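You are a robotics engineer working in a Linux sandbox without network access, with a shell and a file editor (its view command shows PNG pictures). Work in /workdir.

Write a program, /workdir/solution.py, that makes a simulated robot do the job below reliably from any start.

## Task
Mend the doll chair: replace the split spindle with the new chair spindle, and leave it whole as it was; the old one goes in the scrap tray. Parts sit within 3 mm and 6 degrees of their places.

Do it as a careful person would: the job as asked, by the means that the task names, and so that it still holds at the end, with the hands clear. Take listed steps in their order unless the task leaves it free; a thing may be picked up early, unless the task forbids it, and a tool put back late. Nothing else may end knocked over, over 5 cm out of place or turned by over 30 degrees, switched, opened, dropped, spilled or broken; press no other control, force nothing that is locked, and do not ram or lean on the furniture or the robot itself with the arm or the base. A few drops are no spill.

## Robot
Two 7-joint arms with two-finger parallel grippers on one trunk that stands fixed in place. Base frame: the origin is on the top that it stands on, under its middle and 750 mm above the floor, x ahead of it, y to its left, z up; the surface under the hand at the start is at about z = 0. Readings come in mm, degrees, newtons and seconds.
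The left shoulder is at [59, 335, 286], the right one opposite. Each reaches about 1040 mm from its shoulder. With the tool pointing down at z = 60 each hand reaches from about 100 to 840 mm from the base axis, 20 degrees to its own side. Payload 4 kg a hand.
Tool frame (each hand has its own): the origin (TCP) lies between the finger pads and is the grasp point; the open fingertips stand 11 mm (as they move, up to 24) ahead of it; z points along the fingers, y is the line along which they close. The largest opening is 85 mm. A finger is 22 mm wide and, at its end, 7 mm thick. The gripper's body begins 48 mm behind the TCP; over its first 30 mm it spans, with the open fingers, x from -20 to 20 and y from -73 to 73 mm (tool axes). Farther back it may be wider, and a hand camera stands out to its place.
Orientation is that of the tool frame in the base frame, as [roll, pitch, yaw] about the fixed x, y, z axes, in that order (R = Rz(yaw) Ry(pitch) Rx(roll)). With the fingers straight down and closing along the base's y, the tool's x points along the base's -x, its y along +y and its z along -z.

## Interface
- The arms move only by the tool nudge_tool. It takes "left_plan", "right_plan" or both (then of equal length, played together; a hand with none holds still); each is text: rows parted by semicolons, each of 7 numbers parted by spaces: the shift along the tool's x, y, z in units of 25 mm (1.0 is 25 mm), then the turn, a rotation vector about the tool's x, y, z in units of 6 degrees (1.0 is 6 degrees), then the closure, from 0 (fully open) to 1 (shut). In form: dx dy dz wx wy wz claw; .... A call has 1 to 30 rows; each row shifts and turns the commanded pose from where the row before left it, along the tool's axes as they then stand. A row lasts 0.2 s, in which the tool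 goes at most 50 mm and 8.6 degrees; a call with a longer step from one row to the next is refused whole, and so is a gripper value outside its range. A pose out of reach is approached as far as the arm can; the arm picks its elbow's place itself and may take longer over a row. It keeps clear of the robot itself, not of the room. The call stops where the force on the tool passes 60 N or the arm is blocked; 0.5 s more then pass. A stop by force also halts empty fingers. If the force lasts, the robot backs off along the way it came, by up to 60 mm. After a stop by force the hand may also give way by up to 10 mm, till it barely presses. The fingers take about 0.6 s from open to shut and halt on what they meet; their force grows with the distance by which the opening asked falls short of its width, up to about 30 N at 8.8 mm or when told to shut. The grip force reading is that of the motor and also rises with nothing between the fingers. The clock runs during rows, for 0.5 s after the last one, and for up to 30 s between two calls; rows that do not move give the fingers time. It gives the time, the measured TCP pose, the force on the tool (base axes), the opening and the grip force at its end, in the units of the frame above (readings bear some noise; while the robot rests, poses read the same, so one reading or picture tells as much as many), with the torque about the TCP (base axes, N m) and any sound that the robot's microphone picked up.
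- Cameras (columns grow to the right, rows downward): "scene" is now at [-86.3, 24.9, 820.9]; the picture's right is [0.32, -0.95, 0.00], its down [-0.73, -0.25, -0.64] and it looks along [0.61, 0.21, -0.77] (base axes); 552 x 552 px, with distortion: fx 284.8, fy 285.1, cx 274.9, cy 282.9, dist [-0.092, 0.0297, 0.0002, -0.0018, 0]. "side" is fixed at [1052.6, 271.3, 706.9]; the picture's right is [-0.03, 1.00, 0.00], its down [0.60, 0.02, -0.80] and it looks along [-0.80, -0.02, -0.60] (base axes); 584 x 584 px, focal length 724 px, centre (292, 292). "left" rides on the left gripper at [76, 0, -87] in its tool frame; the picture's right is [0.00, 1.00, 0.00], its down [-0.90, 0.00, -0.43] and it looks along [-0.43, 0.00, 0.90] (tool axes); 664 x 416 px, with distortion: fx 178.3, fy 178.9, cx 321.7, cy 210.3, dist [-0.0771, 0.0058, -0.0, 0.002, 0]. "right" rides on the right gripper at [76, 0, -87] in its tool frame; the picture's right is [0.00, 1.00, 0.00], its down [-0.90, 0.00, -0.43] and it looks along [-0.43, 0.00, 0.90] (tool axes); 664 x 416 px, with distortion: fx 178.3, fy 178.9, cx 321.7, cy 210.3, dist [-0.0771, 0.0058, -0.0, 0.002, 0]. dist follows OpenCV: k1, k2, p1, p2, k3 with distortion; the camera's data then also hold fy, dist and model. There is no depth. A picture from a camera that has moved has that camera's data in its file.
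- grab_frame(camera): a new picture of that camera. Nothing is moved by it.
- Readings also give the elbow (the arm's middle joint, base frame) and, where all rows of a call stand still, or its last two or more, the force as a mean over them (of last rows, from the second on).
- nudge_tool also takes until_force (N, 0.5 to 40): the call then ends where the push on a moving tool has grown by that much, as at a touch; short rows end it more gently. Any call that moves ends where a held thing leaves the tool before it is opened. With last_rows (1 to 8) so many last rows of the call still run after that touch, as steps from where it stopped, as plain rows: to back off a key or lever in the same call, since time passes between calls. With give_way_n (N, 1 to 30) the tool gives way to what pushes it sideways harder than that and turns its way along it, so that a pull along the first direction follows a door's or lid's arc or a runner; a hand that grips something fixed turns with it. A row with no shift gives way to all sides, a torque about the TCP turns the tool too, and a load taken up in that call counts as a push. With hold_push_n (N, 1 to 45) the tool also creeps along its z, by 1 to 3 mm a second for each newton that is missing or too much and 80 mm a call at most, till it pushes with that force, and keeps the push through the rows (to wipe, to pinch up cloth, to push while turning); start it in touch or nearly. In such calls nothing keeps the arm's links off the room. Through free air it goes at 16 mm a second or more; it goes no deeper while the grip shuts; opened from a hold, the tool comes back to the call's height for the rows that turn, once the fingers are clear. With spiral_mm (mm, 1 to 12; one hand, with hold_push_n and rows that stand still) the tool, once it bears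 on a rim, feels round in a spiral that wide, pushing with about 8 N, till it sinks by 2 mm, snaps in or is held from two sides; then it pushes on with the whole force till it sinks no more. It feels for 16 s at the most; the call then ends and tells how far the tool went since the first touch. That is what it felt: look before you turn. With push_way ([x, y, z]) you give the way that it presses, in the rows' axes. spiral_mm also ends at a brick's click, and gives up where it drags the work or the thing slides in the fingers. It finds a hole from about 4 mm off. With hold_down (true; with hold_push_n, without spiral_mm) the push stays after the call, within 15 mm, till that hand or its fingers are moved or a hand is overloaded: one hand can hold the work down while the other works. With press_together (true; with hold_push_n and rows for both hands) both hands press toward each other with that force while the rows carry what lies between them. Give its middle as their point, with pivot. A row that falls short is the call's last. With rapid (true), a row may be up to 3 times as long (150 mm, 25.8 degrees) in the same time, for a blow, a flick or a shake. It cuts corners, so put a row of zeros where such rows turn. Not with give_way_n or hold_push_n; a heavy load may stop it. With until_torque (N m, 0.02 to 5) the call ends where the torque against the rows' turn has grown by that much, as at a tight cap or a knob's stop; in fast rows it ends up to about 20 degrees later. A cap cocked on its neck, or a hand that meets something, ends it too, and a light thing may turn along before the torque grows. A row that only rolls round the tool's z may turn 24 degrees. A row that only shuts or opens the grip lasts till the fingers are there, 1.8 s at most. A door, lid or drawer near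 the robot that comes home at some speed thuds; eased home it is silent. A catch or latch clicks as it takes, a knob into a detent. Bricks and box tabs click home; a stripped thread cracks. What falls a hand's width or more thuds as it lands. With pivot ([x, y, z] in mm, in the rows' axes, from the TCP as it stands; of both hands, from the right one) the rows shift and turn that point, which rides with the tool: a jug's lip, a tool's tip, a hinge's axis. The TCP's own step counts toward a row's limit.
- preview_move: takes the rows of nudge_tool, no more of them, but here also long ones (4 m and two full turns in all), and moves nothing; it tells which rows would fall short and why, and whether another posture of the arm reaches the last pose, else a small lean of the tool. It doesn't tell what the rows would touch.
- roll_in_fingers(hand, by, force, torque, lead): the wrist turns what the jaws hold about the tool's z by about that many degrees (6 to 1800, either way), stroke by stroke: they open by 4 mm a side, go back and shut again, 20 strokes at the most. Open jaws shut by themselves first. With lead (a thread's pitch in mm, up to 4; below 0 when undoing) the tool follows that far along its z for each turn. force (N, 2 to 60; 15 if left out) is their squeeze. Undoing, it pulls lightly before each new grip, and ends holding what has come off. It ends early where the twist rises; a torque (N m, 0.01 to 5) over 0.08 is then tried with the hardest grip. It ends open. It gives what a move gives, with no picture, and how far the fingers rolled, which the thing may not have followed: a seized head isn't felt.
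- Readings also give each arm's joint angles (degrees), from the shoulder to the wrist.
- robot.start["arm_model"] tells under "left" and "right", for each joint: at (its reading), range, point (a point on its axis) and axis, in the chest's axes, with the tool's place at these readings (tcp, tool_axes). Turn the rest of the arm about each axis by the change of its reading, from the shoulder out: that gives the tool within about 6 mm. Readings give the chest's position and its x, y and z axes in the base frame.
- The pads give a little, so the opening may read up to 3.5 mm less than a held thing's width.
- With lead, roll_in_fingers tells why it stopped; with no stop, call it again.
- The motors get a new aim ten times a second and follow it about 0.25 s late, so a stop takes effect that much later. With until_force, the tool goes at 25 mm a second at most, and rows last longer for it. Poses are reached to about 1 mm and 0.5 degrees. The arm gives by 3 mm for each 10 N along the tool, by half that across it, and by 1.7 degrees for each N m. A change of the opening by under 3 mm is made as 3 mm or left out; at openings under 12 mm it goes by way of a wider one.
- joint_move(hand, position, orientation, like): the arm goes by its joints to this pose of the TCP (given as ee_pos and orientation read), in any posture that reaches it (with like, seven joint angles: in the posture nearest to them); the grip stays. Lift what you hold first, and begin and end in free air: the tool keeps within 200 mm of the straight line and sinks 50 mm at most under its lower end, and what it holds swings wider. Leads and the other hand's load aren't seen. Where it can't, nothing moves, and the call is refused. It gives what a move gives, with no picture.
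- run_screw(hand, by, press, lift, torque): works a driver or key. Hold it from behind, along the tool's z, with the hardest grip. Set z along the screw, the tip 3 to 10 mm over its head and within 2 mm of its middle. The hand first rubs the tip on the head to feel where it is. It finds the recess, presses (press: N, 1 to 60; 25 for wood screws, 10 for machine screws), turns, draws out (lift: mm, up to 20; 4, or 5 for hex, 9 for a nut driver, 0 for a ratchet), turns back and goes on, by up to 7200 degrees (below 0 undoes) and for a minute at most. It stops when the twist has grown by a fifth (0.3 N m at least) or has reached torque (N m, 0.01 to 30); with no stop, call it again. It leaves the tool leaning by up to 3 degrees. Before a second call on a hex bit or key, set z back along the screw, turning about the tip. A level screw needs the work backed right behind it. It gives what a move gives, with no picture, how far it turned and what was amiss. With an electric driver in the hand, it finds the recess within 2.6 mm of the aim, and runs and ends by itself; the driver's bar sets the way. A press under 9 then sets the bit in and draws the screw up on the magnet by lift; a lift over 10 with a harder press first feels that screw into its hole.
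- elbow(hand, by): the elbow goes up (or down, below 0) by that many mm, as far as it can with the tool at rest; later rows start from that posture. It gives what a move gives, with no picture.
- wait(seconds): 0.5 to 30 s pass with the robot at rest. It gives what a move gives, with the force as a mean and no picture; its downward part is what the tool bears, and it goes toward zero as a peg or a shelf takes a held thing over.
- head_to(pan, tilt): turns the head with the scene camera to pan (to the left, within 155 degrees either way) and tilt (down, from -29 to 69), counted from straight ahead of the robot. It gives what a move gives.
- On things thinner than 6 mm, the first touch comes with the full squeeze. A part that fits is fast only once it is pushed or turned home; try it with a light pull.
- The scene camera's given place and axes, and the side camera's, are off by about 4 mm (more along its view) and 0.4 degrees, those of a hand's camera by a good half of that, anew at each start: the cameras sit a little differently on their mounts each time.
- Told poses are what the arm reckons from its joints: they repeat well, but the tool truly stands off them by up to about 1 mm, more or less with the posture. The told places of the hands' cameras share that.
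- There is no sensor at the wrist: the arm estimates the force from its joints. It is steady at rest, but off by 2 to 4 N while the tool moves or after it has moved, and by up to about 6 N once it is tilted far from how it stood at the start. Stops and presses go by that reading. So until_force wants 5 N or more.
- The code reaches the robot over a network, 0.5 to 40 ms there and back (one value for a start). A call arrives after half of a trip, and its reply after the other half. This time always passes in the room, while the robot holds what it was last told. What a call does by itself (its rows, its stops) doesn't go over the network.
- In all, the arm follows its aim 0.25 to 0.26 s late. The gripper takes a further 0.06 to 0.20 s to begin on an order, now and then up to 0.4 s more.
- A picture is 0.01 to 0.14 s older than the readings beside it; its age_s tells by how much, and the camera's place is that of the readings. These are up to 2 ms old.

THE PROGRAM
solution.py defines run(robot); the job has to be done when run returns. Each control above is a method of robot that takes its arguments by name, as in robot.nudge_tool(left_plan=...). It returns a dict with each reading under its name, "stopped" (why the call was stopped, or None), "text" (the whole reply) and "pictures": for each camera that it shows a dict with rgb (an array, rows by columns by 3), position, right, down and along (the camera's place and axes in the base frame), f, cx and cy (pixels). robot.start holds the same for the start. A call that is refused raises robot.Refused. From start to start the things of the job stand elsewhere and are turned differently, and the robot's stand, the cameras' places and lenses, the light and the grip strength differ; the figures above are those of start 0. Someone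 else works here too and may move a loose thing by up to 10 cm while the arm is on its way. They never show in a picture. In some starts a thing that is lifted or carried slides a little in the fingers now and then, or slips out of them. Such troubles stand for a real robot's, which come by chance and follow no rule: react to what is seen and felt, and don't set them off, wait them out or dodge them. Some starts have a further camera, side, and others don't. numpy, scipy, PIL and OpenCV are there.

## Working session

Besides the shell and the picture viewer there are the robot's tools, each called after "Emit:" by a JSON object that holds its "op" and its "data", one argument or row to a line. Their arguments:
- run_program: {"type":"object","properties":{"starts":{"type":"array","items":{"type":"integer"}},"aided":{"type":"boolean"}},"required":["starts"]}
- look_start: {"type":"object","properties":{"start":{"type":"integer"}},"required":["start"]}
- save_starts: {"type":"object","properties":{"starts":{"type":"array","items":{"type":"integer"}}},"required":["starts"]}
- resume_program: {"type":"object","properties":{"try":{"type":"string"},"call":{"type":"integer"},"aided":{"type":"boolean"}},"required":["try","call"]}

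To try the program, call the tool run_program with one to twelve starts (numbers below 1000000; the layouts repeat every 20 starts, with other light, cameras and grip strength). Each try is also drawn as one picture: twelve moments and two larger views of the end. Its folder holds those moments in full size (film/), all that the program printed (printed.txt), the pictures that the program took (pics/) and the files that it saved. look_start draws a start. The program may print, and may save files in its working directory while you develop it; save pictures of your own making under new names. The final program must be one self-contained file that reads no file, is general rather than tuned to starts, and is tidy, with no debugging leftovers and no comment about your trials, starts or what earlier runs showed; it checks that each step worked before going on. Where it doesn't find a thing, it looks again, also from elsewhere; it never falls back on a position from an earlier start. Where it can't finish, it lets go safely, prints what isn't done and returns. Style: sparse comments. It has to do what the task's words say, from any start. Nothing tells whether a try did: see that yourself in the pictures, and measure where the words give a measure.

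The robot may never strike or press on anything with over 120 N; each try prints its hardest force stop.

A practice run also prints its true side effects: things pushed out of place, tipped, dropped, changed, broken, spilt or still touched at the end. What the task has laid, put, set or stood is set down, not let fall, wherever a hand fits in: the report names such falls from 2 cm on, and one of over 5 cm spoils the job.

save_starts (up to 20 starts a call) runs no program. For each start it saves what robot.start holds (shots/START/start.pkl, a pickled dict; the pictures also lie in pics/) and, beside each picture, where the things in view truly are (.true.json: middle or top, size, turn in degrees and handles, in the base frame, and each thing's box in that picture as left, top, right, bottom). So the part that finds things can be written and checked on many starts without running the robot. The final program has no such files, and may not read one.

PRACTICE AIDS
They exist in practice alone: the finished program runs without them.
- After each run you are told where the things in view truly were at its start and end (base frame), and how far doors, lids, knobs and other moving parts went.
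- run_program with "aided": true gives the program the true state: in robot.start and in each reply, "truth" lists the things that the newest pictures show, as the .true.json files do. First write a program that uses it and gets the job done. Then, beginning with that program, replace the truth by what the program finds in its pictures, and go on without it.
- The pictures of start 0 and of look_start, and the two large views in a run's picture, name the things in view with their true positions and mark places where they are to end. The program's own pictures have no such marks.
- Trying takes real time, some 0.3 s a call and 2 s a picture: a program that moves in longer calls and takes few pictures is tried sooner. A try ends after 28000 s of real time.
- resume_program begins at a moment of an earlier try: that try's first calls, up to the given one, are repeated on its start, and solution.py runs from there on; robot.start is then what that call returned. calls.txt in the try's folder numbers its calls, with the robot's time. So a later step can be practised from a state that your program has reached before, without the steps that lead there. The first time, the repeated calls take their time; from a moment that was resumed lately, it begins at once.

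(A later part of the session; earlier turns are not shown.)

Emit:
{"op": "run_program", "data": {
  "starts": [22,24,28],
  "aided": true
}}

```text
start 22: the program ran to its end; ended at 447 s after 337 calls; force stops 0; side effects: none; picture: runs/021_start22/film.png
truly, at the start (base frame, mm): doll chair middle [477.0, 459.0, 122.0], turned 93.0 degrees; chair spindle middle [429.0, 426.0, 154.0], turned 93.0 degrees; chair spindle middle [587.0, 583.0, 71.0], turned 66.0 degrees; chair spindle middle [426.0, 486.0, 154.0], turned 93.0 degrees; crest rail middle [428.0, 456.0, 218.0], turned 93.0 degrees; walnut finial middle [431.0, 396.0, 243.0], turned 93.0 degrees; walnut finial middle [425.0, 516.0, 243.0], turned 93.0 degrees; split spindle middle [428.0, 456.0, 154.0], turned 93.0 degrees; chair scrap top [599.0, 245.0, 5.0], turned 19.0 degrees; oak gift tray middle [319.0, 88.0, 15.0], turned 45.0 degrees; oil bottle middle [513.0, 10.0, 45.0], turned 45.0 degrees; wax brush middle [459.0, -45.0, 20.0], turned 45.0 degrees; beeswax tin middle [399.0, -105.0, 15.0], turned 45.0 degrees
truly, at the end (base frame, mm): doll chair middle [476.0, 458.0, 122.0], turned 93.0 degrees; chair spindle middle [428.0, 426.0, 154.0], turned 93.0 degrees; chair spindle middle [426.0, 456.0, 154.0], turned 93.0 degrees; chair spindle middle [424.0, 486.0, 154.0], turned 93.0 degrees; crest rail middle [426.0, 456.0, 218.0], turned 93.0 degrees; walnut finial middle [429.0, 396.0, 243.0], turned 93.0 degrees; walnut finial middle [422.0, 515.0, 243.0], turned 47.0 degrees; split spindle middle [600.0, 246.0, 12.0], turned -173.0 degrees; chair scrap top [599.0, 245.0, 5.0], turned 19.0 degrees; beeswax tin middle [399.0, -105.0, 15.0], turned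 45.0 degrees; wax brush middle [459.0, -45.0, 20.0], turned 45.0 degrees
Trouble: the left arm stopped: a pose was out of reach
Trouble: the left arm stopped: a pose was out of reach
Trouble: the left arm stopped: a pose was out of reach
Trouble: the left arm stopped: a pose was out of reach

start 24: the program ran to its end; ended at 244 s after 119 calls; force stops 0; side effects: none; picture: runs/021_start24/film.png
truly, at the start (base frame, mm): doll chair middle [675.0, 288.0, 122.0], turned 117.0 degrees; chair spindle middle [644.0, 239.0, 154.0], turned 117.0 degrees; chair spindle middle [561.0, 438.0, 71.0], turned 6.0 degrees; chair spindle middle [617.0, 293.0, 154.0], turned 117.0 degrees; crest rail middle [630.0, 266.0, 218.0], turned 117.0 degrees; walnut finial middle [657.0, 212.0, 243.0], turned 117.0 degrees; walnut finial middle [604.0, 319.0, 243.0], turned 117.0 degrees; split spindle middle [630.0, 266.0, 154.0], turned 117.0 degrees; chair scrap top [457.0, 380.0, 5.0], turned 52.0 degrees; scrap tray middle [457.0, 380.0, 15.0], turned 52.0 degrees; oil bottle middle [513.0, 10.0, 45.0], turned 45.0 degrees; spindle holder middle [561.0, 438.0, 10.0], turned 6.0 degrees; oak gift tray middle [319.0, 88.0, 15.0], turned 45.0 degrees
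truly, at the end (base frame, mm): doll chair middle [675.0, 288.0, 122.0], turned 117.0 degrees; chair spindle middle [644.0, 239.0, 154.0], turned 117.0 degrees; chair spindle middle [561.0, 438.0, 71.0], turned 6.0 degrees; chair spindle middle [617.0, 293.0, 154.0], turned 117.0 degrees; crest rail middle [630.0, 266.0, 218.0], turned 117.0 degrees; walnut finial middle [657.0, 212.0, 243.0], turned 117.0 degrees; walnut finial middle [604.0, 319.0, 243.0], turned 117.0 degrees; split spindle middle [630.0, 266.0, 154.0], turned 117.0 degrees; chair scrap top [457.0, 380.0, 5.0], turned 52.0 degrees; beeswax tin middle [399.0, -105.0, 15.0], turned 45.0 degrees; spindle holder middle [561.0, 438.0, 10.0], turned 6.0 degrees; scrap tray middle [457.0, 380.0, 15.0], turned 52.0 degrees; wax brush middle [459.0, -45.0, 20.0], turned 45.0 degrees
Trouble: the left arm stopped: a pose was out of reach
Trouble: the left arm stopped: a pose was out of reach
Trouble: the left arm stopped: a pose was out of reach
Trouble: the left arm stopped: a pose was out of reach
Trouble: the left arm stopped: a pose was out of reach
Trouble: the left arm stopped: a pose was out of reach
Trouble: the left arm stopped: a pose was out of reach
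Trouble: the left arm stopped: a pose was out of reach
Trouble: the left arm stopped: a pose was out of reach
Trouble: the left arm stopped: a pose was out of reach
Trouble: the left arm stopped: a pose was out of reach
Trouble: the left arm stopped: a pose was out of reach
Trouble: the left arm stopped: a pose was out of reach
Not done: the split spindle is not in its place.
Not done: the new spindle is not in its place.

start 28: the program ran to its end; ended at 319 s after 204 calls; force stops 0; side effects: none; picture: runs/021_start28/film.png
truly, at the start (base frame, mm): doll chair middle [501.0, 381.0, 122.0], turned 58.0 degrees; chair spindle middle [443.0, 382.0, 154.0], turned 58.0 degrees; chair spindle middle [623.0, 484.0, 71.0], turned 18.0 degrees; chair spindle middle [474.0, 433.0, 154.0], turned 58.0 degrees; crest rail middle [459.0, 408.0, 218.0], turned 58.0 degrees; walnut finial middle [427.0, 357.0, 243.0], turned 58.0 degrees; walnut finial middle [490.0, 459.0, 243.0], turned 58.0 degrees; split spindle middle [459.0, 408.0, 154.0], turned 58.0 degrees; chair scrap top [572.0, 130.0, 5.0], turned 89.0 degrees; oil bottle middle [478.0, -25.0, 45.0], turned 45.0 degrees; scrap tray middle [572.0, 130.0, 15.0], turned 89.0 degrees; wax brush middle [424.0, -80.0, 20.0], turned 45.0 degrees; oak gift tray middle [284.0, 53.0, 15.0], turned 45.0 degrees; beeswax tin middle [363.0, -140.0, 15.0], turned 45.0 degrees
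truly, at the end (base frame, mm): doll chair middle [501.0, 381.0, 122.0], turned 58.0 degrees; chair spindle middle [443.0, 382.0, 154.0], turned 58.0 degrees; chair spindle middle [459.0, 408.0, 154.0], turned 13.0 degrees; chair spindle middle [474.0, 433.0, 154.0], turned 58.0 degrees; crest rail middle [546.0, 354.0, 116.0], turned 59.0 degrees; walnut finial middle [495.0, 333.0, 115.0], turned 59.0 degrees; walnut finial middle [543.0, 408.0, 115.0], turned -32.0 degrees; split spindle middle [570.0, 130.0, 12.0], turned -91.0 degrees; chair scrap top [572.0, 130.0, 5.0], turned 89.0 degrees; beeswax tin middle [363.0, -140.0, 15.0], turned 45.0 degrees; wax brush middle [424.0, -80.0, 20.0], turned 45.0 degrees; spindle holder middle [624.0, 483.0, 10.0], turned 18.0 degrees; oil bottle middle [478.0, -25.0, 45.0], turned 45.0 degrees
Trouble: the split spindle was not found
Trouble: the new spindle lies where it can't be taken
Trouble: the new spindle lies where it can't be taken
Trouble: the new spindle lies where it can't be taken
Trouble: the new spindle lies where it can't be taken
Trouble: the new spindle lies where it can't be taken
Trouble: the new spindle lies where it can't be taken
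Trouble: the new spindle lies where it can't be taken
Trouble: the new spindle lies where it can't be taken
Trouble: the new spindle lies where it can't be taken
Trouble: the new spindle lies where it can't be taken
Trouble: the new spindle lies where it can't be taken
Trouble: the new spindle lies where it can't be taken
Not done: the finial is not in its place.
Not done: the finial is not in its place.
Not done: the crest rail is not in its place.
Not done: the new spindle is not in its place.
```

```bash
cd /workdir; ls; ls runs | tail -20; wc -l dev/*.py; cat dev/mk.sh
```

```text
dev
pics
runs
shots
solution.py
start0
tools_dump.py
016_start4
016_start7
017_start10
018_start22
018_start23
018_start24
018_start25
018_start26
018_start27
018_start28
018_start29
018_start31
018_start32
018_start33
018_start34
019_start28
020_start28
021_start22
021_start24
021_start28
   192 dev/10_geometry.py
   242 dev/20_vision.py
   221 dev/30_motion.py
   100 dev/40_plan.py
   223 dev/50_scene.py
   273 dev/60_job.py
    67 dev/90_dev.py
    24 dev/c1.py
    19 dev/c2.py
    13 dev/data.py
    25 dev/f1.py
    55 dev/lib.py
    13 dev/mont.py
    23 dev/overlay.py
    23 dev/p1.py
    33 dev/p2.py
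    25 dev/p3.py
    27 dev/p4.py
    31 dev/p5.py
    28 dev/p6.py
   169 dev/p7.py
    16 dev/p8.py
    55 dev/probe_lib.py
     4 dev/q.py
    17 dev/rect.py
    14 dev/slips.py
    15 dev/t1.py
    17 dev/t2.py
     8 dev/t3.py
     5 dev/t4.py
    29 dev/t5.py
    16 dev/v1.py
    20 dev/v2.py
  2042 total
#!/bin/bash
# mk.sh [extra files]: no args -> final program
cd /workdir/dev; cat 10_geometry.py 20_vision.py 30_motion.py 40_plan.py 50_scene.py 60_job.py "$@" > ../solution.py; python3 -m py_compile ../solution.py && rm -rf ../__pycache__
```

```bash
cd /workdir/dev; cat 10_geometry.py 20_vision.py
```

```text
"""Mend the doll chair: swap its split spindle for the new one and put it together again.

The left hand does the work and measures with its camera; the right hand holds the chair
down while the snap-fit finials are pulled off. Lengths are in mm, angles in degrees.
"""
import contextlib
import functools
import itertools
import re
from dataclasses import dataclass

import cv2
import numpy as np
from scipy.spatial.distance import cdist
from scipy.spatial.transform import Rotation

UP = np.array([0.0, 0.0, 1.0])


def spin(axis, degrees):
    return Rotation.from_euler(axis, degrees, degrees=True).as_matrix()


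def wrap(degrees, period=360.0):
    return (degrees + period / 2) % period - period / 2


def bearing(vector):
    return float(np.degrees(np.arctan2(vector[1], vector[0])))


def flat(degrees):
    return np.array([np.cos(np.radians(degrees)), np.sin(np.radians(degrees)), 0.0])


def norm(vectors):
    return np.linalg.norm(vectors, axis=-1)


def angle(first, second):
    return float(np.degrees(np.arctan2(norm(np.cross(first, second)), first @ second)))


class Pose:
    """A rigid frame. pose @ other chains frames, pose(points) maps points out of it."""

    def __init__(self, p=(0, 0, 0), R=None):
        self.p = np.array(p, float)
        self.R = np.eye(3) if R is None else np.array(R, float)

    def __matmul__(self, other):
        return Pose(self(other.p), self.R @ other.R)

    def __call__(self, points):
        return np.asarray(points, float) @ self.R.T + self.p

    def inv(self):
        return Pose(-self.p @ self.R, self.R.T)

    def moved(self, shift):
        return Pose(self.p + shift, self.R)

    def stepped(self, six):
        """Shifted and turned in its own axes."""
        return self @ Pose(six[:3], Rotation.from_rotvec(six[3:], degrees=True).as_matrix())

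    def gap(self, other):
        """Distance and angle to another frame."""
        turn = Rotation.from_matrix(self.R.T @ other.R).magnitude()
        return float(norm(self.p - other.p)), float(np.degrees(turn))

    @property
    def yaw(self):
        return bearing(self.R[:, 0])

    @property
    def lean(self):
        return angle(self.R[:, 2], UP * np.sign(self.R[2, 2] + 1e-9))


def upright(x, y, z=0.0, yaw=0.0):
    return Pose([x, y, z], spin("z", yaw))


def chain(start, end, radius):
    """Spheres (x, y, z, radius) along a line."""
    count = int(norm(np.subtract(end, start)) / radius) + 2
    return np.c_[np.linspace(start, end, count), np.full(count, radius)]


def placed(pose, balls):
    return np.c_[pose(balls[:, :3]), balls[:, 3]]


def clearance(balls, others):
    return float(np.min(cdist(balls[:, :3], others[:, :3]) - balls[:, 3:] - others[:, 3]))


class Shape:
    """A solid of stacked rings: round ones (z, radius) or square ones (z, half x, half y)."""

    def __init__(self, colour, rings, wall=0.0):
        self.colour, self.wall = colour, wall
        self.rings = rings = np.array(rings, float)
        self.round = rings.shape[1] == 2
        if self.round:
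            outline = np.array([flat(a)[:2] for a in range(0, 360, 15)])
        else:
            outline = np.array([[1, 1], [-1, 1], [-1, -1], [1, -1]])
        self.half = np.r_[np.broadcast_to(rings[:, 1:].max(0), 2), np.abs(rings[:, 0]).max()]
        grid = np.array([np.c_[outline * ring[1:], np.full(len(outline), ring[0])] for ring in rings])
        ahead = np.roll(grid, -1, 1)
        sides = np.cross(ahead[:-1] - grid[:-1], grid[1:] - grid[:-1])
        cap = np.broadcast_to(UP, (1, len(outline), 3))
        faces = np.concatenate([-cap, sides, cap])

        def joined(around, along):
            return np.concatenate([around.reshape(-1, 3), along.reshape(-1, 3)])

        self.starts, self.ends = joined(grid, grid[:-1]), joined(ahead, grid[1:])
        self.faces = joined(faces[:-1], sides), joined(faces[1:], np.roll(sides, 1, 1))

    def distance(self, points, hollow=True):
        """About how far points are from the surface; below 0 inside."""
        x, y, z = np.moveaxis(points, -1, 0)
        wide, long = (np.interp(z, self.rings[:, 0], self.rings[:, k]) for k in (1, -1))
        sides = [np.hypot(x, y) - wide] if self.round else [np.abs(x) - wide, np.abs(y) - long]
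        over = np.stack([*sides, np.abs(z) - self.half[2]], -1)
        distance = norm(np.maximum(over, 0)) + np.minimum(over.max(-1), 0)
        if self.wall and hollow:
            return np.maximum(distance, np.minimum(-np.maximum(*sides), z + self.half[2]) - self.wall)
        return distance

    def balls(self):
        """Spheres along the longest axis."""
        radius = self.half.min() * (1 if self.round else 1.5)
        end = np.eye(3)[np.argmax(self.half)] * (self.half.max() - radius / 2)
        return chain(-end, end, radius)

    def outline(self, eye, spacing):
        """Points on the silhouette seen from eye, their tangents and outward directions."""
        ray = eye - self.starts
        first, second = (np.sum(normal * ray, 1) > 0 for normal in self.faces)
        edges = np.flatnonzero(first != second)
        spans = (self.ends - self.starts)[edges]
        seen = np.cumsum(norm(np.cross(spans, ray[edges])) / norm(ray[edges]) ** 2)
        marks = np.arange(spacing / 2, seen[-1], spacing)
        where = np.interp(marks, np.r_[0, seen], np.arange(len(seen) + 1))
        index = where.astype(int)
        outward = sum(f[edges] / norm(f[edges])[:, None] for f in self.faces)
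        points = self.starts[edges][index] + (where - index)[:, None] * spans[index]
        return points, (spans / norm(spans)[:, None])[index], outward[index]


def mirrored(rings):
    return [(-z, *size) for z, *size in reversed(rings)] + list(rings)


SPINDLE_RINGS = mirrored([(8, 7), (39, 4.7), (45, 6), (51, 6), (51.1, 3.6), (56, 3.6), (63, 1.7)])
SPINDLE = Shape("maple", SPINDLE_RINGS)
SPLIT = Shape("split", SPINDLE_RINGS)
FINIAL = Shape("walnut", [(-11.5, 10.4), (5, 10.4), (11.5, 5)])
RAIL = Shape("cherry", mirrored([(13, 78, 10)]))
SEAT = Shape("maple", mirrored([(5.5, 78, 70), (7.5, 76, 68)]))
POST = Shape("maple", [(-70, 8), (-38, 9.5), (32, 8), (32.1, 4.5), (66, 4.5), (70, 2.5)])
LEGS = Shape("maple", mirrored([(44, 78, 70)]))
TRAY = Shape("red", mirrored([(13.5, 42.5, 82.5), (15, 41, 81)]), wall=5)
HOLDER = Shape("oak", mirrored([(8.5, 26, 26), (10, 24.5, 24.5)]))
HOLDER_TOP = Shape("oak", mirrored([(0.2, 25.4, 25.4)]))


class Thing:
    """Shapes fixed to one frame, which may ride on another thing or in a hand."""

    def __init__(self, name, *pieces):
        self.name = name
        self.pieces = [piece if isinstance(piece, tuple) else (piece, Pose()) for piece in pieces]
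        self.shape = self.pieces[0][0]
        self.carrier, self.local, self.lost = None, Pose(), False

    @property
    def pose(self):
        return self.carrier.pose @ self.local if self.carrier else self.local

    def put(self, pose, carrier=None):
        self.carrier, self.local = carrier, carrier.pose.inv() @ pose if carrier else pose

    def rides(self, other):
        return self is other or (isinstance(self.carrier, Thing) and self.carrier.rides(other))

    def bodies(self):
        return [(shape, self.pose @ place) for shape, place in self.pieces]


MIX = np.array([[1, -1.45, 0.45], [0, 1, -1], [1 / 3, 1 / 3, 1 / 3]])
COLOURS = {  # against the table, logarithmic: redness and yellowness, their spreads, range of lightness
    "maple": ([-0.03, 0.05], [0.03, 0.09], [0.2, 1.0]),
    "split": ([0.01, 0.05], [0.04, 0.08], [-0.7, -0.35]),
    "walnut": ([0.09, 0.05], [0.04, 0.08], [-0.8, -0.25]),
    "cherry": ([0.17, 0.12], [0.045, 0.08], [-0.3, 0.3]),
    "oak": ([0.02, 0.16], [0.03, 0.05], [0.0, 0.45]),
    "red": ([0.65, -0.02], [0.2, 0.12], [-1.0, 0.0]),
}


def lattice(middle, reach, step):
    line = np.arange(-(reach // step), reach // step + 1) * step
    return np.stack(np.meshgrid(middle[0] + line, middle[1] + line, [0.0]), -1)[:, :, 0]


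def fingertip(opening):
    """How far the fingertips stand ahead of the TCP."""
    return float(np.interp(opening, [0, 21, 43, 65, 85], [24.4, 24.0, 22.0, 17.5, 11.0]))


def in_gripper(points, opening):
    """Which points, in tool axes, lie in the fingers, their links or the gripper's body."""
    x, y, z = np.abs(points[..., 0]), np.abs(points[..., 1]), points[..., 2]
    tip, gap = fingertip(opening), opening / 2
    pads = (z < tip + 2) & (x < 13) & (y > gap - 0.5) & (y < gap + 10 + 0.4 * (tip - z))
    links = (z < tip - 30) & (x < 21) & (y < 78) & (y > np.interp(z, [-48, tip - 30], [5, gap]))
    body = ((z < -46) & (x < 22) & (y < 75)) | ((z < -70) & (np.hypot(x, y) < 42))
    return (z > -150) & (pads | links | body)


class View:
    """One picture with its camera, and what of the robot stands in its way."""

    def __init__(self, picture, grip=None, balls=(), mount=None):
        self.rgb = picture["rgb"].astype(np.float32) + 12
        axes = np.column_stack([picture["right"], picture["down"], picture["along"]])
        self.told = Pose(picture["position"], Rotation.from_matrix(axes).as_matrix())
        self.camera = self.told @ (mount or Pose())
        self.focal = np.array([picture["f"], picture.get("fy", picture["f"])])
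        self.centre = np.array([picture["cx"], picture["cy"]]) - 0.5
        self.dist = picture.get("dist", np.zeros(5))
        self.grip, self.balls = grip, np.reshape(balls, (-1, 4))
        self.tone = np.log(cv2.GaussianBlur(self.rgb, (0, 0), 0.6))
        self.ceiling = np.percentile(self.tone, 99.9, (0, 1))
        self.table = None

    def balance(self, table, bodies):
        """Take the table's colour as the reference, given what it was before, if known."""
        spots = lattice(self.camera(300 * UP), 200 if table is None else 400, 12).reshape(-1, 3)
        tones = self.sample(self.tone, self.project(spots[self.sees(spots, bodies)]))
        if table is not None:
            tones = tones[norm((tones - table) @ MIX[:2].T * [2, 1]) < 0.08]
        self.table = np.linalg.solve(MIX, np.median(tones @ MIX.T, 0)) if len(tones) > 30 else table

    def likeness(self, pixels, colour):
        """How like a colour the pixels are. A channel near saturation may truly be higher."""
        hue, spread, lightness = COLOURS[colour]
        tones = self.sample(self.tone, pixels)
        ideal = self.table + np.linalg.solve(MIX, [*hue, 0])
        room = np.interp(tones - self.ceiling, [-0.3, -0.12, -0.02], [0, 0.08, 0.5])
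        misses = (np.clip(ideal + (tones - ideal)[..., 2:], tones, tones + room) - ideal) @ MIX.T
        misses[..., 2] -= np.clip(misses[..., 2], *lightness)
        return np.exp(-norm(misses / [*spread, 0.14]) ** 2 / 4)

    def project(self, points):
        local = self.camera.inv()(points)
        x, y = np.moveaxis(local[..., :2] / np.maximum(local[..., 2:], 1.0), -1, 0)
        k1, k2, p1, p2, k3 = self.dist
        r = np.minimum(x * x + y * y, 8.0)
        scale = 1 + r * (k1 + r * (k2 + r * k3))
        bent = [x * scale + 2 * p1 * x * y + p2 * (r + 2 * x * x),
                y * scale + 2 * p2 * x * y + p1 * (r + 2 * y * y)]
        return np.stack(bent, -1) * self.focal + self.centre

    @staticmethod
    def sample(image, pixels):
        grid = np.resize(pixels, (pixels.size // 512 + 1, 256, 2)).astype(np.float32)
        found = cv2.remap(image, grid, None, cv2.INTER_LINEAR, borderMode=cv2.BORDER_REPLICATE)
        return found.reshape(-1, 3)[:pixels.size // 2].reshape(*pixels.shape[:-1], 3)

    def sees(self, points, bodies=()):
        """Which points are in the picture, with neither the robot nor one of bodies before them."""
        pixels = self.project(points)
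        seen = np.all((pixels > 3) & (pixels < np.array(self.rgb.shape[1::-1]) - 4), -1)
        rays = points - self.camera.p
        depth = norm(rays)
        rays = rays / depth[:, None]
        seen &= rays @ self.camera.R[:, 2] > 0.4
        for *centre, radius in self.balls:
            reach = centre - self.camera.p
            nearest = np.clip(rays @ reach, 0, depth)
            seen &= norm(nearest[:, None] * rays - reach) > radius
        if self.grip:
            tool, opening = self.grip
            some = np.flatnonzero(seen & (pixels[:, 1] > self.centre[1]))
            steps = np.minimum(np.arange(30.0, 175.0, 5.0), depth[some, None])
            path = tool.inv()(self.camera.p + steps[..., None] * rays[some, None])
            seen[some] = ~in_gripper(path, opening).any(1)
        for shape, pose in bodies:
            reach = pose.p - self.camera.p
            some = np.flatnonzero(seen & (norm(np.cross(rays, reach)) < norm(shape.half) + 1))
            steps = (rays[some] @ reach)[:, None] + np.linspace(-1, 1, 64) * norm(shape.half)
            steps = np.minimum(steps, depth[some, None] - 1)
            path = pose.inv()(self.camera.p + steps[..., None] * rays[some, None])
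            seen[some] = shape.distance(path).min(1, initial=0) > -0.25
        return seen

    def outline(self, bodies, index):
        """A body's visible silhouette: its points, their pixels and outward normals."""
        shape, pose = bodies[index]
        local, tangents, outward = shape.outline(pose.inv()(self.camera.p), 1.5 / self.focal[0])
        points = pose(local)
        pixels = self.project(points)
        along = self.project(pose(local + 0.1 * tangents)) - pixels
        normals = along[:, ::-1] * [1, -1] / (norm(along)[:, None] + 1e-9)
        away = self.project(pose(local + 0.1 * outward)) - pixels
        normals *= np.sign(np.sum(normals * away, 1))[:, None]
        seen = self.sees(points, bodies)
        return points[seen], pixels[seen], normals[seen]

    def edges(self, pixels, normals, colour, reach):
        """How many pixels along each normal a body of that colour ends, and how sure that is."""
        steps = np.arange(-reach - 1.5, reach + 1.6, 0.5)
        lines = pixels[:, None] + steps[:, None] * normals[:, None]
        beside = 0.8 * normals[:, None, ::-1] * [1, -1]
        profile = sum(self.sample(self.rgb, lines + k * beside) for k in (-1, 0, 1)) / 3
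        profile = profile / np.exp(self.table) @ MIX.T * [3, 1, 1]
        rise = norm(profile[:, 3:] + profile[:, 2:-1] - profile[:, 1:-2] - profile[:, :-3]) / 2
        rise = (rise[:, 1:] + rise[:, :-1]) / 2
        before, at, after = rise[:, :-2], rise[:, 1:-1], rise[:, 2:]
        like = self.likeness(lines, colour)
        inner, outer = like[:, :-6], like[:, 6:]
        sure = ((at >= before) & (at > after)) * at ** 2 / (at ** 2 + 0.07 ** 2)
        sure *= (0.15 + 0.85 * inner) * np.clip(0.6 + inner - outer, 0.1, 1)
        shifts = steps[3:-3] + 0.25 * (after - before) / np.maximum(2 * at - before - after, 1e-6)
        best = np.arange(len(pixels)), np.argmax(sure * np.exp(-(steps[3:-3] / reach) ** 2), 1)
        return np.clip(shifts[best], -reach, reach), sure[best]

    def pulls(self, points, normals):
        """Pixels gained along each normal for a millimetre along each base axis."""
        here = self.project(points)
        return np.stack([np.sum((self.project(points + axis / 10) - here) * normals, 1) * 10
                         for axis in np.eye(3)], 1)


def sliding(pose, spread):
    """The six spreads of a thing that may slide and turn on a level top."""
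    return np.r_[np.hypot(*pose.R[:2]) * spread, np.abs(pose.R[2]) * spread / 2]


def levers(frame, points, pulls):
    return np.c_[pulls @ frame.R, np.radians(np.cross(points - frame.p, pulls)) @ frame.R]


def evidence(view, things, chosen, reach):
    """For each chosen thing's shapes: outline points, their normals, the edges' offsets and weights."""
    owners = [thing for thing in things for _ in thing.pieces]
    bodies = [body for thing in things for body in thing.bodies()]
    for index, owner in enumerate(owners):
        if any(owner.rides(thing) for thing in chosen):
            points, pixels, normals = view.outline(bodies, index)
            if len(points):
                yield owner, points, normals, *view.edges(pixels, normals, bodies[index][0].colour, reach)


def fit(views, things, free, reaches=(3, 2, 1.5), mount_spread=np.zeros(6)):
    """Move the free things (each with its six spreads) and the camera's mount onto the edges seen."""
    spread = np.concatenate([*free.values(), mount_spread])
    total = np.zeros(len(spread))
    for reach in reaches:
        rows, misses, weights = [], [], []
        for view in views:
            for owner, points, normals, shifts, sure in evidence(view, things, free, reach):
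                pulls = view.pulls(points, normals)
                rows.append(np.hstack([levers(thing.pose, points, pulls) * owner.rides(thing) for thing in free]
                                      + [-levers(view.camera, points, pulls)]))
                misses.append(shifts)
                weights.append(sure)
        if not rows:
            return
        rows, misses, weights = np.vstack(rows) * spread, np.concatenate(misses), np.concatenate(weights)
        step = np.zeros(len(spread))
        for scale in np.geomspace(reach, 0.3 + reach / 8, 6):
            trust = weights / (1 + ((misses - rows @ step) / scale) ** 2) ** 2
            step = np.linalg.solve(rows.T @ (trust[:, None] * rows) + np.eye(len(spread)),
                                   rows.T @ (trust * misses) - total)
        total += step
        *moves, remount = (step * spread).reshape(-1, 6)
        for thing, move in zip(free, moves):
            thing.local = thing.local.stepped(move)
        for view in views:
            view.camera = view.camera.stepped(remount)


def support(views, things, thing):
    """How well the pictures bear out a thing's outline, from 0 to 1, on its worst side."""
    weights, ways = [np.zeros(0)], [np.zeros((0, 2))]
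    for view in views:
        for _, points, normals, shifts, sure in evidence(view, things, [thing], 1.5):
            weights.append(sure * np.exp(-shifts ** 2 / 1.5))
            ways.append(view.pulls(points, normals)[:, :2])
    weights, ways = np.concatenate(weights), np.vstack(ways)
    facing = (ways @ np.array([flat(a)[:2] for a in range(0, 180, 15)]).T / norm(ways)[:, None]) ** 4
    mean = weights.sum() / (len(weights) + 6)
    return float(np.min((weights @ facing + 6 * mean) / (facing.sum(0) + 6)))


def sweep(views, bodies, others, middle, reach, step, count):
    """The likeliest places on the table for bodies that keep their heights and turn about z."""
    grid = lattice(middle, reach, step)
    size = max(norm(pose.p[:2]) + norm(shape.half) for shape, pose in bodies) + 10
    patch = lattice([0, 0], size, step)
    layers = {}
    for shape, pose in bodies:
        key = shape.colour, round(pose.p[2])
        if key not in layers:
            spots = (grid + key[1] * UP).reshape(-1, 3)
            total, seen = np.zeros(len(spots)), np.zeros(len(spots))
            for view in views:
                some = view.sees(spots, others)
                total[some] += view.likeness(view.project(spots[some]), key[0])
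                seen += some
            layers[key] = (total / (seen + 0.2)).reshape(grid.shape[:2]).astype(np.float32)
    scores, yaws = [], np.arange(0, 360, np.clip(np.degrees(1.5 * step / size), 4, 15))
    for yaw in yaws:
        kernels = dict.fromkeys(layers, 0.0)
        for shape, pose in bodies:
            local = (upright(0, 0, 0, yaw) @ pose).inv()(patch + pose.p[2] * UP)
            distance = shape.distance(local, hollow=False)
            core, rim = distance < 0, (distance > 3) & (distance < 10)
            weight = np.sqrt(core.sum())
            kernels[shape.colour, round(pose.p[2])] += weight * (core / core.sum() - 0.7 * rim / rim.sum())
        scores.append(sum(cv2.filter2D(layers[key], -1, kernel) for key, kernel in kernels.items()))
    scores, found = np.array(scores), []
    for _ in range(count):
        turn, row, column = np.unravel_index(np.argmax(scores), scores.shape)
        found.append(upright(*grid[row, column, :2], 0, yaws[turn]))
        scores[:, norm(grid - grid[row, column]) < 15] = -np.inf
    return found
```

```bash
cd /workdir/dev; cat 30_motion.py 40_plan.py
```

```text
SHOULDERS = {"left": np.array([59.0, 335.0, 286.0]), "right": np.array([59.0, -335.0, 286.0])}
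UPPER_ARM, FOREARM, HAND, WIDEST, MOST_ROLL = 420.0, 314.0, 310.0, 85.3, 155.0


class Trouble(Exception):
    """A step went wrong; the job goes on from what is seen next."""


def aimed(heading, tilt=0.0, roll=0.0):
    """Tool axes whose fingers lean by tilt toward heading; roll 0 has the camera on that side."""
    return spin("z", heading) @ spin("y", 180 - tilt) @ spin("z", 180 + roll)


def backed(tool, distance):
    return tool @ Pose(-distance * UP)


@functools.cache
def hand_balls(opening):
    """Spheres, in tool axes, round the hand from its wrist to just short of the fingertips."""
    balls = [chain([0, 0, -95], [0, 0, -135], 41), chain([0, 0, -170], [0, 0, -HAND], 50),
             chain([0, -25, -68], [0, 25, -68], 22), chain([45, 0, -112], [82, 0, -98], 23),
             chain([50, -25, -160], [50, 25, -160], 30), chain([-41, 0, -92], [-41, 0, -112], 16)]
    for side in (-1, 1):
        root = [0, side * (opening / 2 + 12), fingertip(opening) - 45]
        balls += [chain([0, side * (opening / 2 + 3), fingertip(opening) - 25], root, 12),
                  chain(root, [0, side * (54 + opening / 12), -62], 14)]
    return np.vstack(balls)


def finger_ends(opening):
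    """Points on the edges of both fingers' ends, as spheres of no size."""
    return np.array([[x, side * (opening / 2 + y), fingertip(opening) - back, 0] for x in (-11, 0, 11)
                     for side in (-1, 1) for y, back in ((0, 0), (7, 0), (0, 12), (10, 12))])


class Arm:
    def __init__(self, robot, side, readings):
        self.robot, self.side, self.readings = robot, side, readings
        self.shoulder = SHOULDERS[side]
        self.aim, self.claw, self.heard = self.pose, 0.0, ""

    @property
    def pose(self):
        turn = Rotation.from_euler("xyz", self.readings[self.side + "_orientation"], degrees=True)
        return Pose(self.readings[self.side + "_ee_pos"], turn.as_matrix())

    @property
    def opening(self):
        return self.readings[self.side + "_grip_width"]

    @property
    def force(self):
        return np.array(self.readings[self.side + "_force"])

    def heading(self, point):
        return bearing(point - self.shoulder)

    def joints(self, pose):
        """Elbow and wrist for a tool pose, taking the elbow at its highest."""
        wrist = pose(-HAND * UP)
        span = norm(wrist - self.shoulder)
        way = (wrist - self.shoulder) / span
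        along = min((UPPER_ARM ** 2 - FOREARM ** 2 + span ** 2) / (2 * span), UPPER_ARM)
        rise = (UP - way[2] * way) / np.sqrt(1 - way[2] ** 2)
        return self.shoulder + along * way + np.sqrt(UPPER_ARM ** 2 - along ** 2) * rise, wrist

    def posture(self, pose):
        """The seven joint angles that go with joints()."""
        elbow, wrist = self.joints(pose)
        heading = self.heading(wrist)
        upper, fore = (bearing([link[2], link @ flat(heading)]) for link in (elbow - self.shoulder, wrist - elbow))
        hand = (spin("z", heading) @ spin("y", fore)).T @ pose.R @ spin("z", 180)
        fifth = wrap(bearing(hand[:, 2]), 180)
        hand = spin("z", -fifth) @ hand
        sixth, seventh = bearing(hand[[2, 0], 2]), bearing(hand[1, [1, 0]])
        mirror = np.sign(self.shoulder[1])
        return [-heading * mirror, upper, 0.0, fore - upper, fifth * mirror, sixth, seventh * mirror]

    def roll(self, pose):
        """About the last joint's angle, which cannot pass 180."""
        x, y, _ = flat(self.heading(pose(-HAND * UP)) + 90) @ pose.R
        return bearing([-y, -x])

    def slack(self, pose):
        """How far a pose is inside the arm's range; a degree counts as a millimetre."""
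        elbow, wrist = self.joints(pose)
        span = wrist - self.shoulder
        bend = np.degrees(np.arccos(np.clip(pose.R[:, 2] @ (wrist - elbow) / FOREARM, -1, 1)))
        return min(725 - norm(span), norm(span) - 255, norm(span[:2]) - 110, 115 - bend,
                   MOST_ROLL - abs(self.roll(pose)))

    def within_reach(self, pose, heights):
        """The pose with those axes, at one of those heights, that is nearest and in easy reach."""
        outward = flat(self.heading(pose(-HAND * UP)))
        spots = [Pose([*(pose.p + shift * outward)[:2], z], pose.R) for z in heights for shift in range(-300, 301, 20)]
        return max(spots, key=lambda spot: 10 * min(self.slack(spot), 8) + min(self.slack(spot), 30)
                   - norm((spot.p - pose.p)[:2]) / 5 + spot.p[2] / 2)

    def balls(self, pose=None, opening=None):
        """Spheres round the whole arm, as it stands or as it would for a tool pose."""
        elbow, wrist = self.joints(pose or self.pose)
        if pose is None:
            pose, opening, elbow = self.pose, self.opening, self.readings[self.side + "_elbow"]
        return np.vstack([placed(pose, hand_balls(round(opening))), chain(wrist, elbow, 52),
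                          chain(elbow, self.shoulder, 58),
                          chain(self.shoulder, self.shoulder * [1, 1, 0], 58)])

    def route(self, start, goal, stride=40.0, turn=8.4):
        """Poses along the straight line, rolling the way round that the last joint allows."""
        rolled = self.roll(start)
        if abs(rolled) > MOST_ROLL:
            rolled += 360 * round((self.readings[self.side + "_joint angles"][6] * np.sign(self.shoulder[1]) - rolled) / 360)
        axis = np.cross(start.R[:, 2], goal.R[:, 2])
        swing = axis / (norm(axis) + 1e-12) * angle(start.R[:, 2], goal.R[:, 2])
        twist = bearing(((Rotation.from_rotvec(swing, degrees=True).as_matrix() @ start.R).T @ goal.R)[:, 0])
        if abs(twist) > 10:
            twist += 360 * round((self.roll(goal) - rolled - twist) / 360)
        count = int(max(norm(goal.p - start.p) / stride, np.hypot(norm(swing), twist) / turn)) + 1
        shares = np.linspace(0, 1, count + 1)[:, None]
        swings, twists = (Rotation.from_rotvec(shares * way, degrees=True).as_matrix() for way in (swing, twist * UP))
        return [Pose(start.p + share * (goal.p - start.p), axes) for share, axes in zip(shares, swings @ start.R @ twists)]

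    def plan(self, poses):
        rows = []
        for here, there in itertools.pairwise(poses):
            step = here.inv() @ there
            turn = Rotation.from_matrix(step.R).as_rotvec(degrees=True)
            rows.append(" ".join(f"{value:.4f}" for value in (*step.p / 25, *turn / 6, self.claw)))
        return {self.side + "_plan": ";".join(rows)}

    def can_pass(self, *stops):
        poses = [self.aim]
        for stop in stops:
            poses += self.route(poses[-1], stop, 100, 25)[1:]
        return "fall short" not in self.robot.preview_move(**self.plan(poses[:31]))["text"]

    def play(self, poses, **options):
        """Run through the poses. Gives None if all went well, else why not."""
        self.heard = ""
        for first in range(0, len(poses) - 1, 30):
            reply = self.robot.nudge_tool(**self.plan(poses[first:first + 31]), **options)
            self.readings.update(reply)
            self.heard += "".join(re.findall(r"heard:.*", reply["text"]))
            if reply["stopped"] or "as far as the arm can" in reply["text"]:
                self.aim = self.pose
                return reply["stopped"] or "a pose was out of reach"
        self.aim = poses[-1]
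        return None

    def move(self, goal, stride=40.0):
        """Go through free air."""
        distance, turn = self.aim.gap(self.pose)
        if distance > 1.5 or turn > 0.6:
            self.aim = self.pose
        self.strain(goal, stride)

    def strain(self, goal, stride):
        """Shift the aim, even though the hand may be held back."""
        failure = self.play(self.route(self.aim, goal, stride))
        if failure:
            raise Trouble(f"the {self.side} arm stopped: {failure}")

    def travel(self, goal, room, cargo=np.zeros((0, 4))):
        """Go up, across and down to goal by a low way that is clear and within reach."""
        body = np.vstack([hand_balls(round(self.opening)), cargo])
        start, ways = self.aim, []
        for lift in range(0, 330, 20):
            ends = [pose.moved((max(start.p[2], goal.p[2]) + lift - pose.p[2]) * UP) for pose in (start, goal)]
            turns = [pose.R for pose in self.route(*ends, turn=4)]
            half = turns[len(turns) // 2]
            for first, last in (start.R, goal.R), (start.R, half), (half, goal.R):
                stops = [start, Pose(ends[0].p, first), Pose(ends[1].p, last), goal]
                legs = [self.route(a, b, 20) for a, b in itertools.pairwise(stops)]
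                across = np.vstack([placed(pose, body) for pose in legs[1]])
                turning = legs[0] * (first is half) + legs[2] * (last is half)
                free = room(np.vstack([across, *(placed(pose, body) for pose in turning)]))
                if norm(ends[0].p - ends[1].p) > 120:
                    free = min(free, across[:, 2].min() - 110)
                slack = min(self.slack(pose) for leg in legs for pose in leg[::-2]) - min(self.slack(start), 0)
                ways.append((min(free, 20) + 3 * min(slack, 0) - bool(turning), stops))
            if max(score for score, _ in ways) >= 19:
                break
        for stop in max(ways, key=lambda way: way[0])[1][1:]:
            if max(stop.gap(self.aim)) > 0.3:
                self.move(stop, 20.0 if stop.p[2] < self.aim.p[2] - 1 else 40.0)

    def swing(self, goal):
        """Go by the joints, which keeps the shoulder from winding up as the tool's lean changes."""
        orientation = Rotation.from_matrix(goal.R).as_euler("xyz", degrees=True)
        try:
            reply = self.robot.joint_move(hand=self.side, position=goal.p.tolist(), orientation=orientation.tolist(),
                                          like=np.array(self.posture(goal)).tolist())
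        except self.robot.Refused:
            return
        self.readings.update(reply)
        self.aim = self.pose if reply["stopped"] else goal
        if reply["stopped"]:
            raise Trouble(f"the {self.side} arm stopped: {reply['stopped']}")

    def settle(self, goal, within=0.5):
        """Go there and make up for the joints' friction."""
        self.move(goal, 20.0)
        for _ in range(3):
            distance, turn = self.pose.gap(goal)
            if distance < within and turn < 0.3:
                break
            self.aim = self.pose
            self.move(goal)

    def feel(self, goal, force, stride):
        """Go toward goal till something is met. Tells whether it was."""
        return self.play(self.route(self.aim, goal, stride), until_force=force) is not None

    def grip(self, opening):
        claw = float(np.clip(1 - opening / WIDEST, 0, 1))
        if claw != self.claw:
            self.claw = claw
            self.play([self.aim] * 2)


SEAT_TOP, RAIL_TOP, CHAIR_TOP, TRAY_FLOOR = 103.0, 231.0, 254.0, 5.0
BACK = 46.0  # how far short of a grasp the hand stops to look
ALL_ROUND = [spin("z", yaw) for yaw in range(0, 360, 15)]
PECKS = sorted(itertools.product((0, 2.2, -2.2, 4.4, -4.4), (0, 2, -2)), key=lambda peck: np.hypot(*peck))


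@dataclass(eq=False)
class Site:
    """A place for a part, in the frame of the thing that bears it."""
    carrier: Thing
    point: tuple
    stances: list
    depth: float = 0.0  # how far the part slides in or on
    tolerance: tuple = (4, 4, 6)
    hover: float = 14.0

    def pose(self, stance=None):
        return self.carrier.pose @ Pose(self.point, self.stances[0] if stance is None else stance)

    def holds(self, pose):
        local = self.carrier.pose.inv() @ pose
        return (np.all(np.abs(local.p - self.point) < self.tolerance)
                and abs(angle(local.R[:, 2], UP) - angle(self.stances[0][:, 2], UP)) < 25)


class Part(Thing):
    """A loose part. Its grasps are tool poses in its own frame, each with how poor a hold it is."""

    def __init__(self, name, shape, width, opening, grasps, origin, home, park):
        super().__init__(name, shape)
        self.width, self.opening, self.grasps = width, opening, grasps
        self.sites = self.origin, self.home, self.park = origin, home, park
        self.site, self.carrier, self.local = origin, origin.carrier, Pose(origin.point)
        self.fast, self.mirages = False, []
        self.rise = max(site.depth for site in self.sites) + 14

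    def stances(self):
        """The frames that describe it equally well as it is now, each with y level."""
        pose = self.pose
        if not self.shape.round:
            return [pose]
        if pose.lean < 30:
            return [pose @ Pose(R=turn) for turn in ALL_ROUND]
        level = spin("z", bearing(UP @ pose.R))
        ends = [np.eye(3)] + [spin("y", 180)] * (self.shape is not FINIAL)
        return [pose @ Pose(R=level @ end @ spin("z", turn)) for end in ends for turn in (0, 180)]

    def rests(self, floor):
        """The ways in which it may come to rest on a level top."""
        if not self.shape.round:
            return [upright(0, 0, floor + self.shape.half[2])]
        lying = Pose((floor + self.shape.half[0]) * UP, spin("y", 90))
        return [upright(0, 0, floor + self.shape.half[2])] * (self.shape is FINIAL) + [lying]


def grasp_list(height, *grasps):
    """From (pitch, where the gripped point lies across and ahead in the tool, flaw), both ways round."""
    found = []
    for (pitch, across, ahead, flaw), sign in itertools.product(grasps, (1, -1)):
        axes = aimed(0, sign * pitch) if pitch else aimed(90 - 90 * sign)
        found.append((Pose(height * UP - axes @ [sign * across, 0, ahead], axes), flaw))
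    return found


FINIAL_GRASPS = grasp_list(0, (0, 0, 15.5, 0), (45, 0, 21.5, 40))
RAIL_GRASPS = grasp_list(0, (0, 0, 18, 0))
NEW_GRASPS = grasp_list(48, (0, 0, 8, 0), (45, 7, 20, 40))
SPLIT_GRASPS = grasp_list(48, (55, 0, 14, 0), (47, 0, 14, 3), (40, 0, 14, 6), (33, 0, 14, 9), (90, 0, 19.5, 30))


def plan_hold(left, right, chair, room, finials):
    """Poses for the right hand to press the chair down, best first, with stances to take the finials in."""
    grips = [[(stance, np.vstack([left.balls(tool, 40), left.balls(backed(tool, BACK), 40)]))
              for stance in finial.stances()[::3] if left.slack(tool := stance @ FINIAL_GRASPS[0][0]) > 12]
             for finial in finials]
    corners, found = finger_ends(0)[:, :3], []
    spots = [(-45, SEAT_TOP), (-58, SEAT_TOP), (-72, SEAT_TOP), (-85, SEAT_TOP), (0, RAIL_TOP)]
    for (v, z), swing, tilt, roll in itertools.product(
            spots, range(-60, 61, 10), (35, 45, 55, 65), range(-120, 121, 30)):
        spot = chair([0, v, z])
        axes = aimed(right.heading(spot) + swing, tilt, roll)
        reach = corners @ axes.T
        tool = Pose(spot - reach[reach[:, 2] < reach[:, 2].min() + 1].mean(0), axes)
        slack = right.slack(tool)
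        if slack < 5 or not all(grips):
            continue
        hand = placed(tool, hand_balls(0))
        free = room(hand[hand[:, 3] > 12])
        if free < 6 or room(hand) < 0:
            continue
        balls = right.balls(tool, 0)
        chosen = [max(((clearance(balls, near), grip) for grip, near in side), key=lambda pair: pair[0])
                  for side in grips]
        apart = min(gap for gap, _ in chosen)
        lever = min(v + 100, 50)
        score = min(free, 20) + min(apart, 40) + min(slack, 40) / 2 + 0.6 * lever - abs(tilt - 45) / 5 - abs(swing) / 10
        found.append((score, tool, [grip for _, grip in chosen]))
    return [entry[1:] for entry in sorted(found, key=lambda entry: -entry[0])]
```

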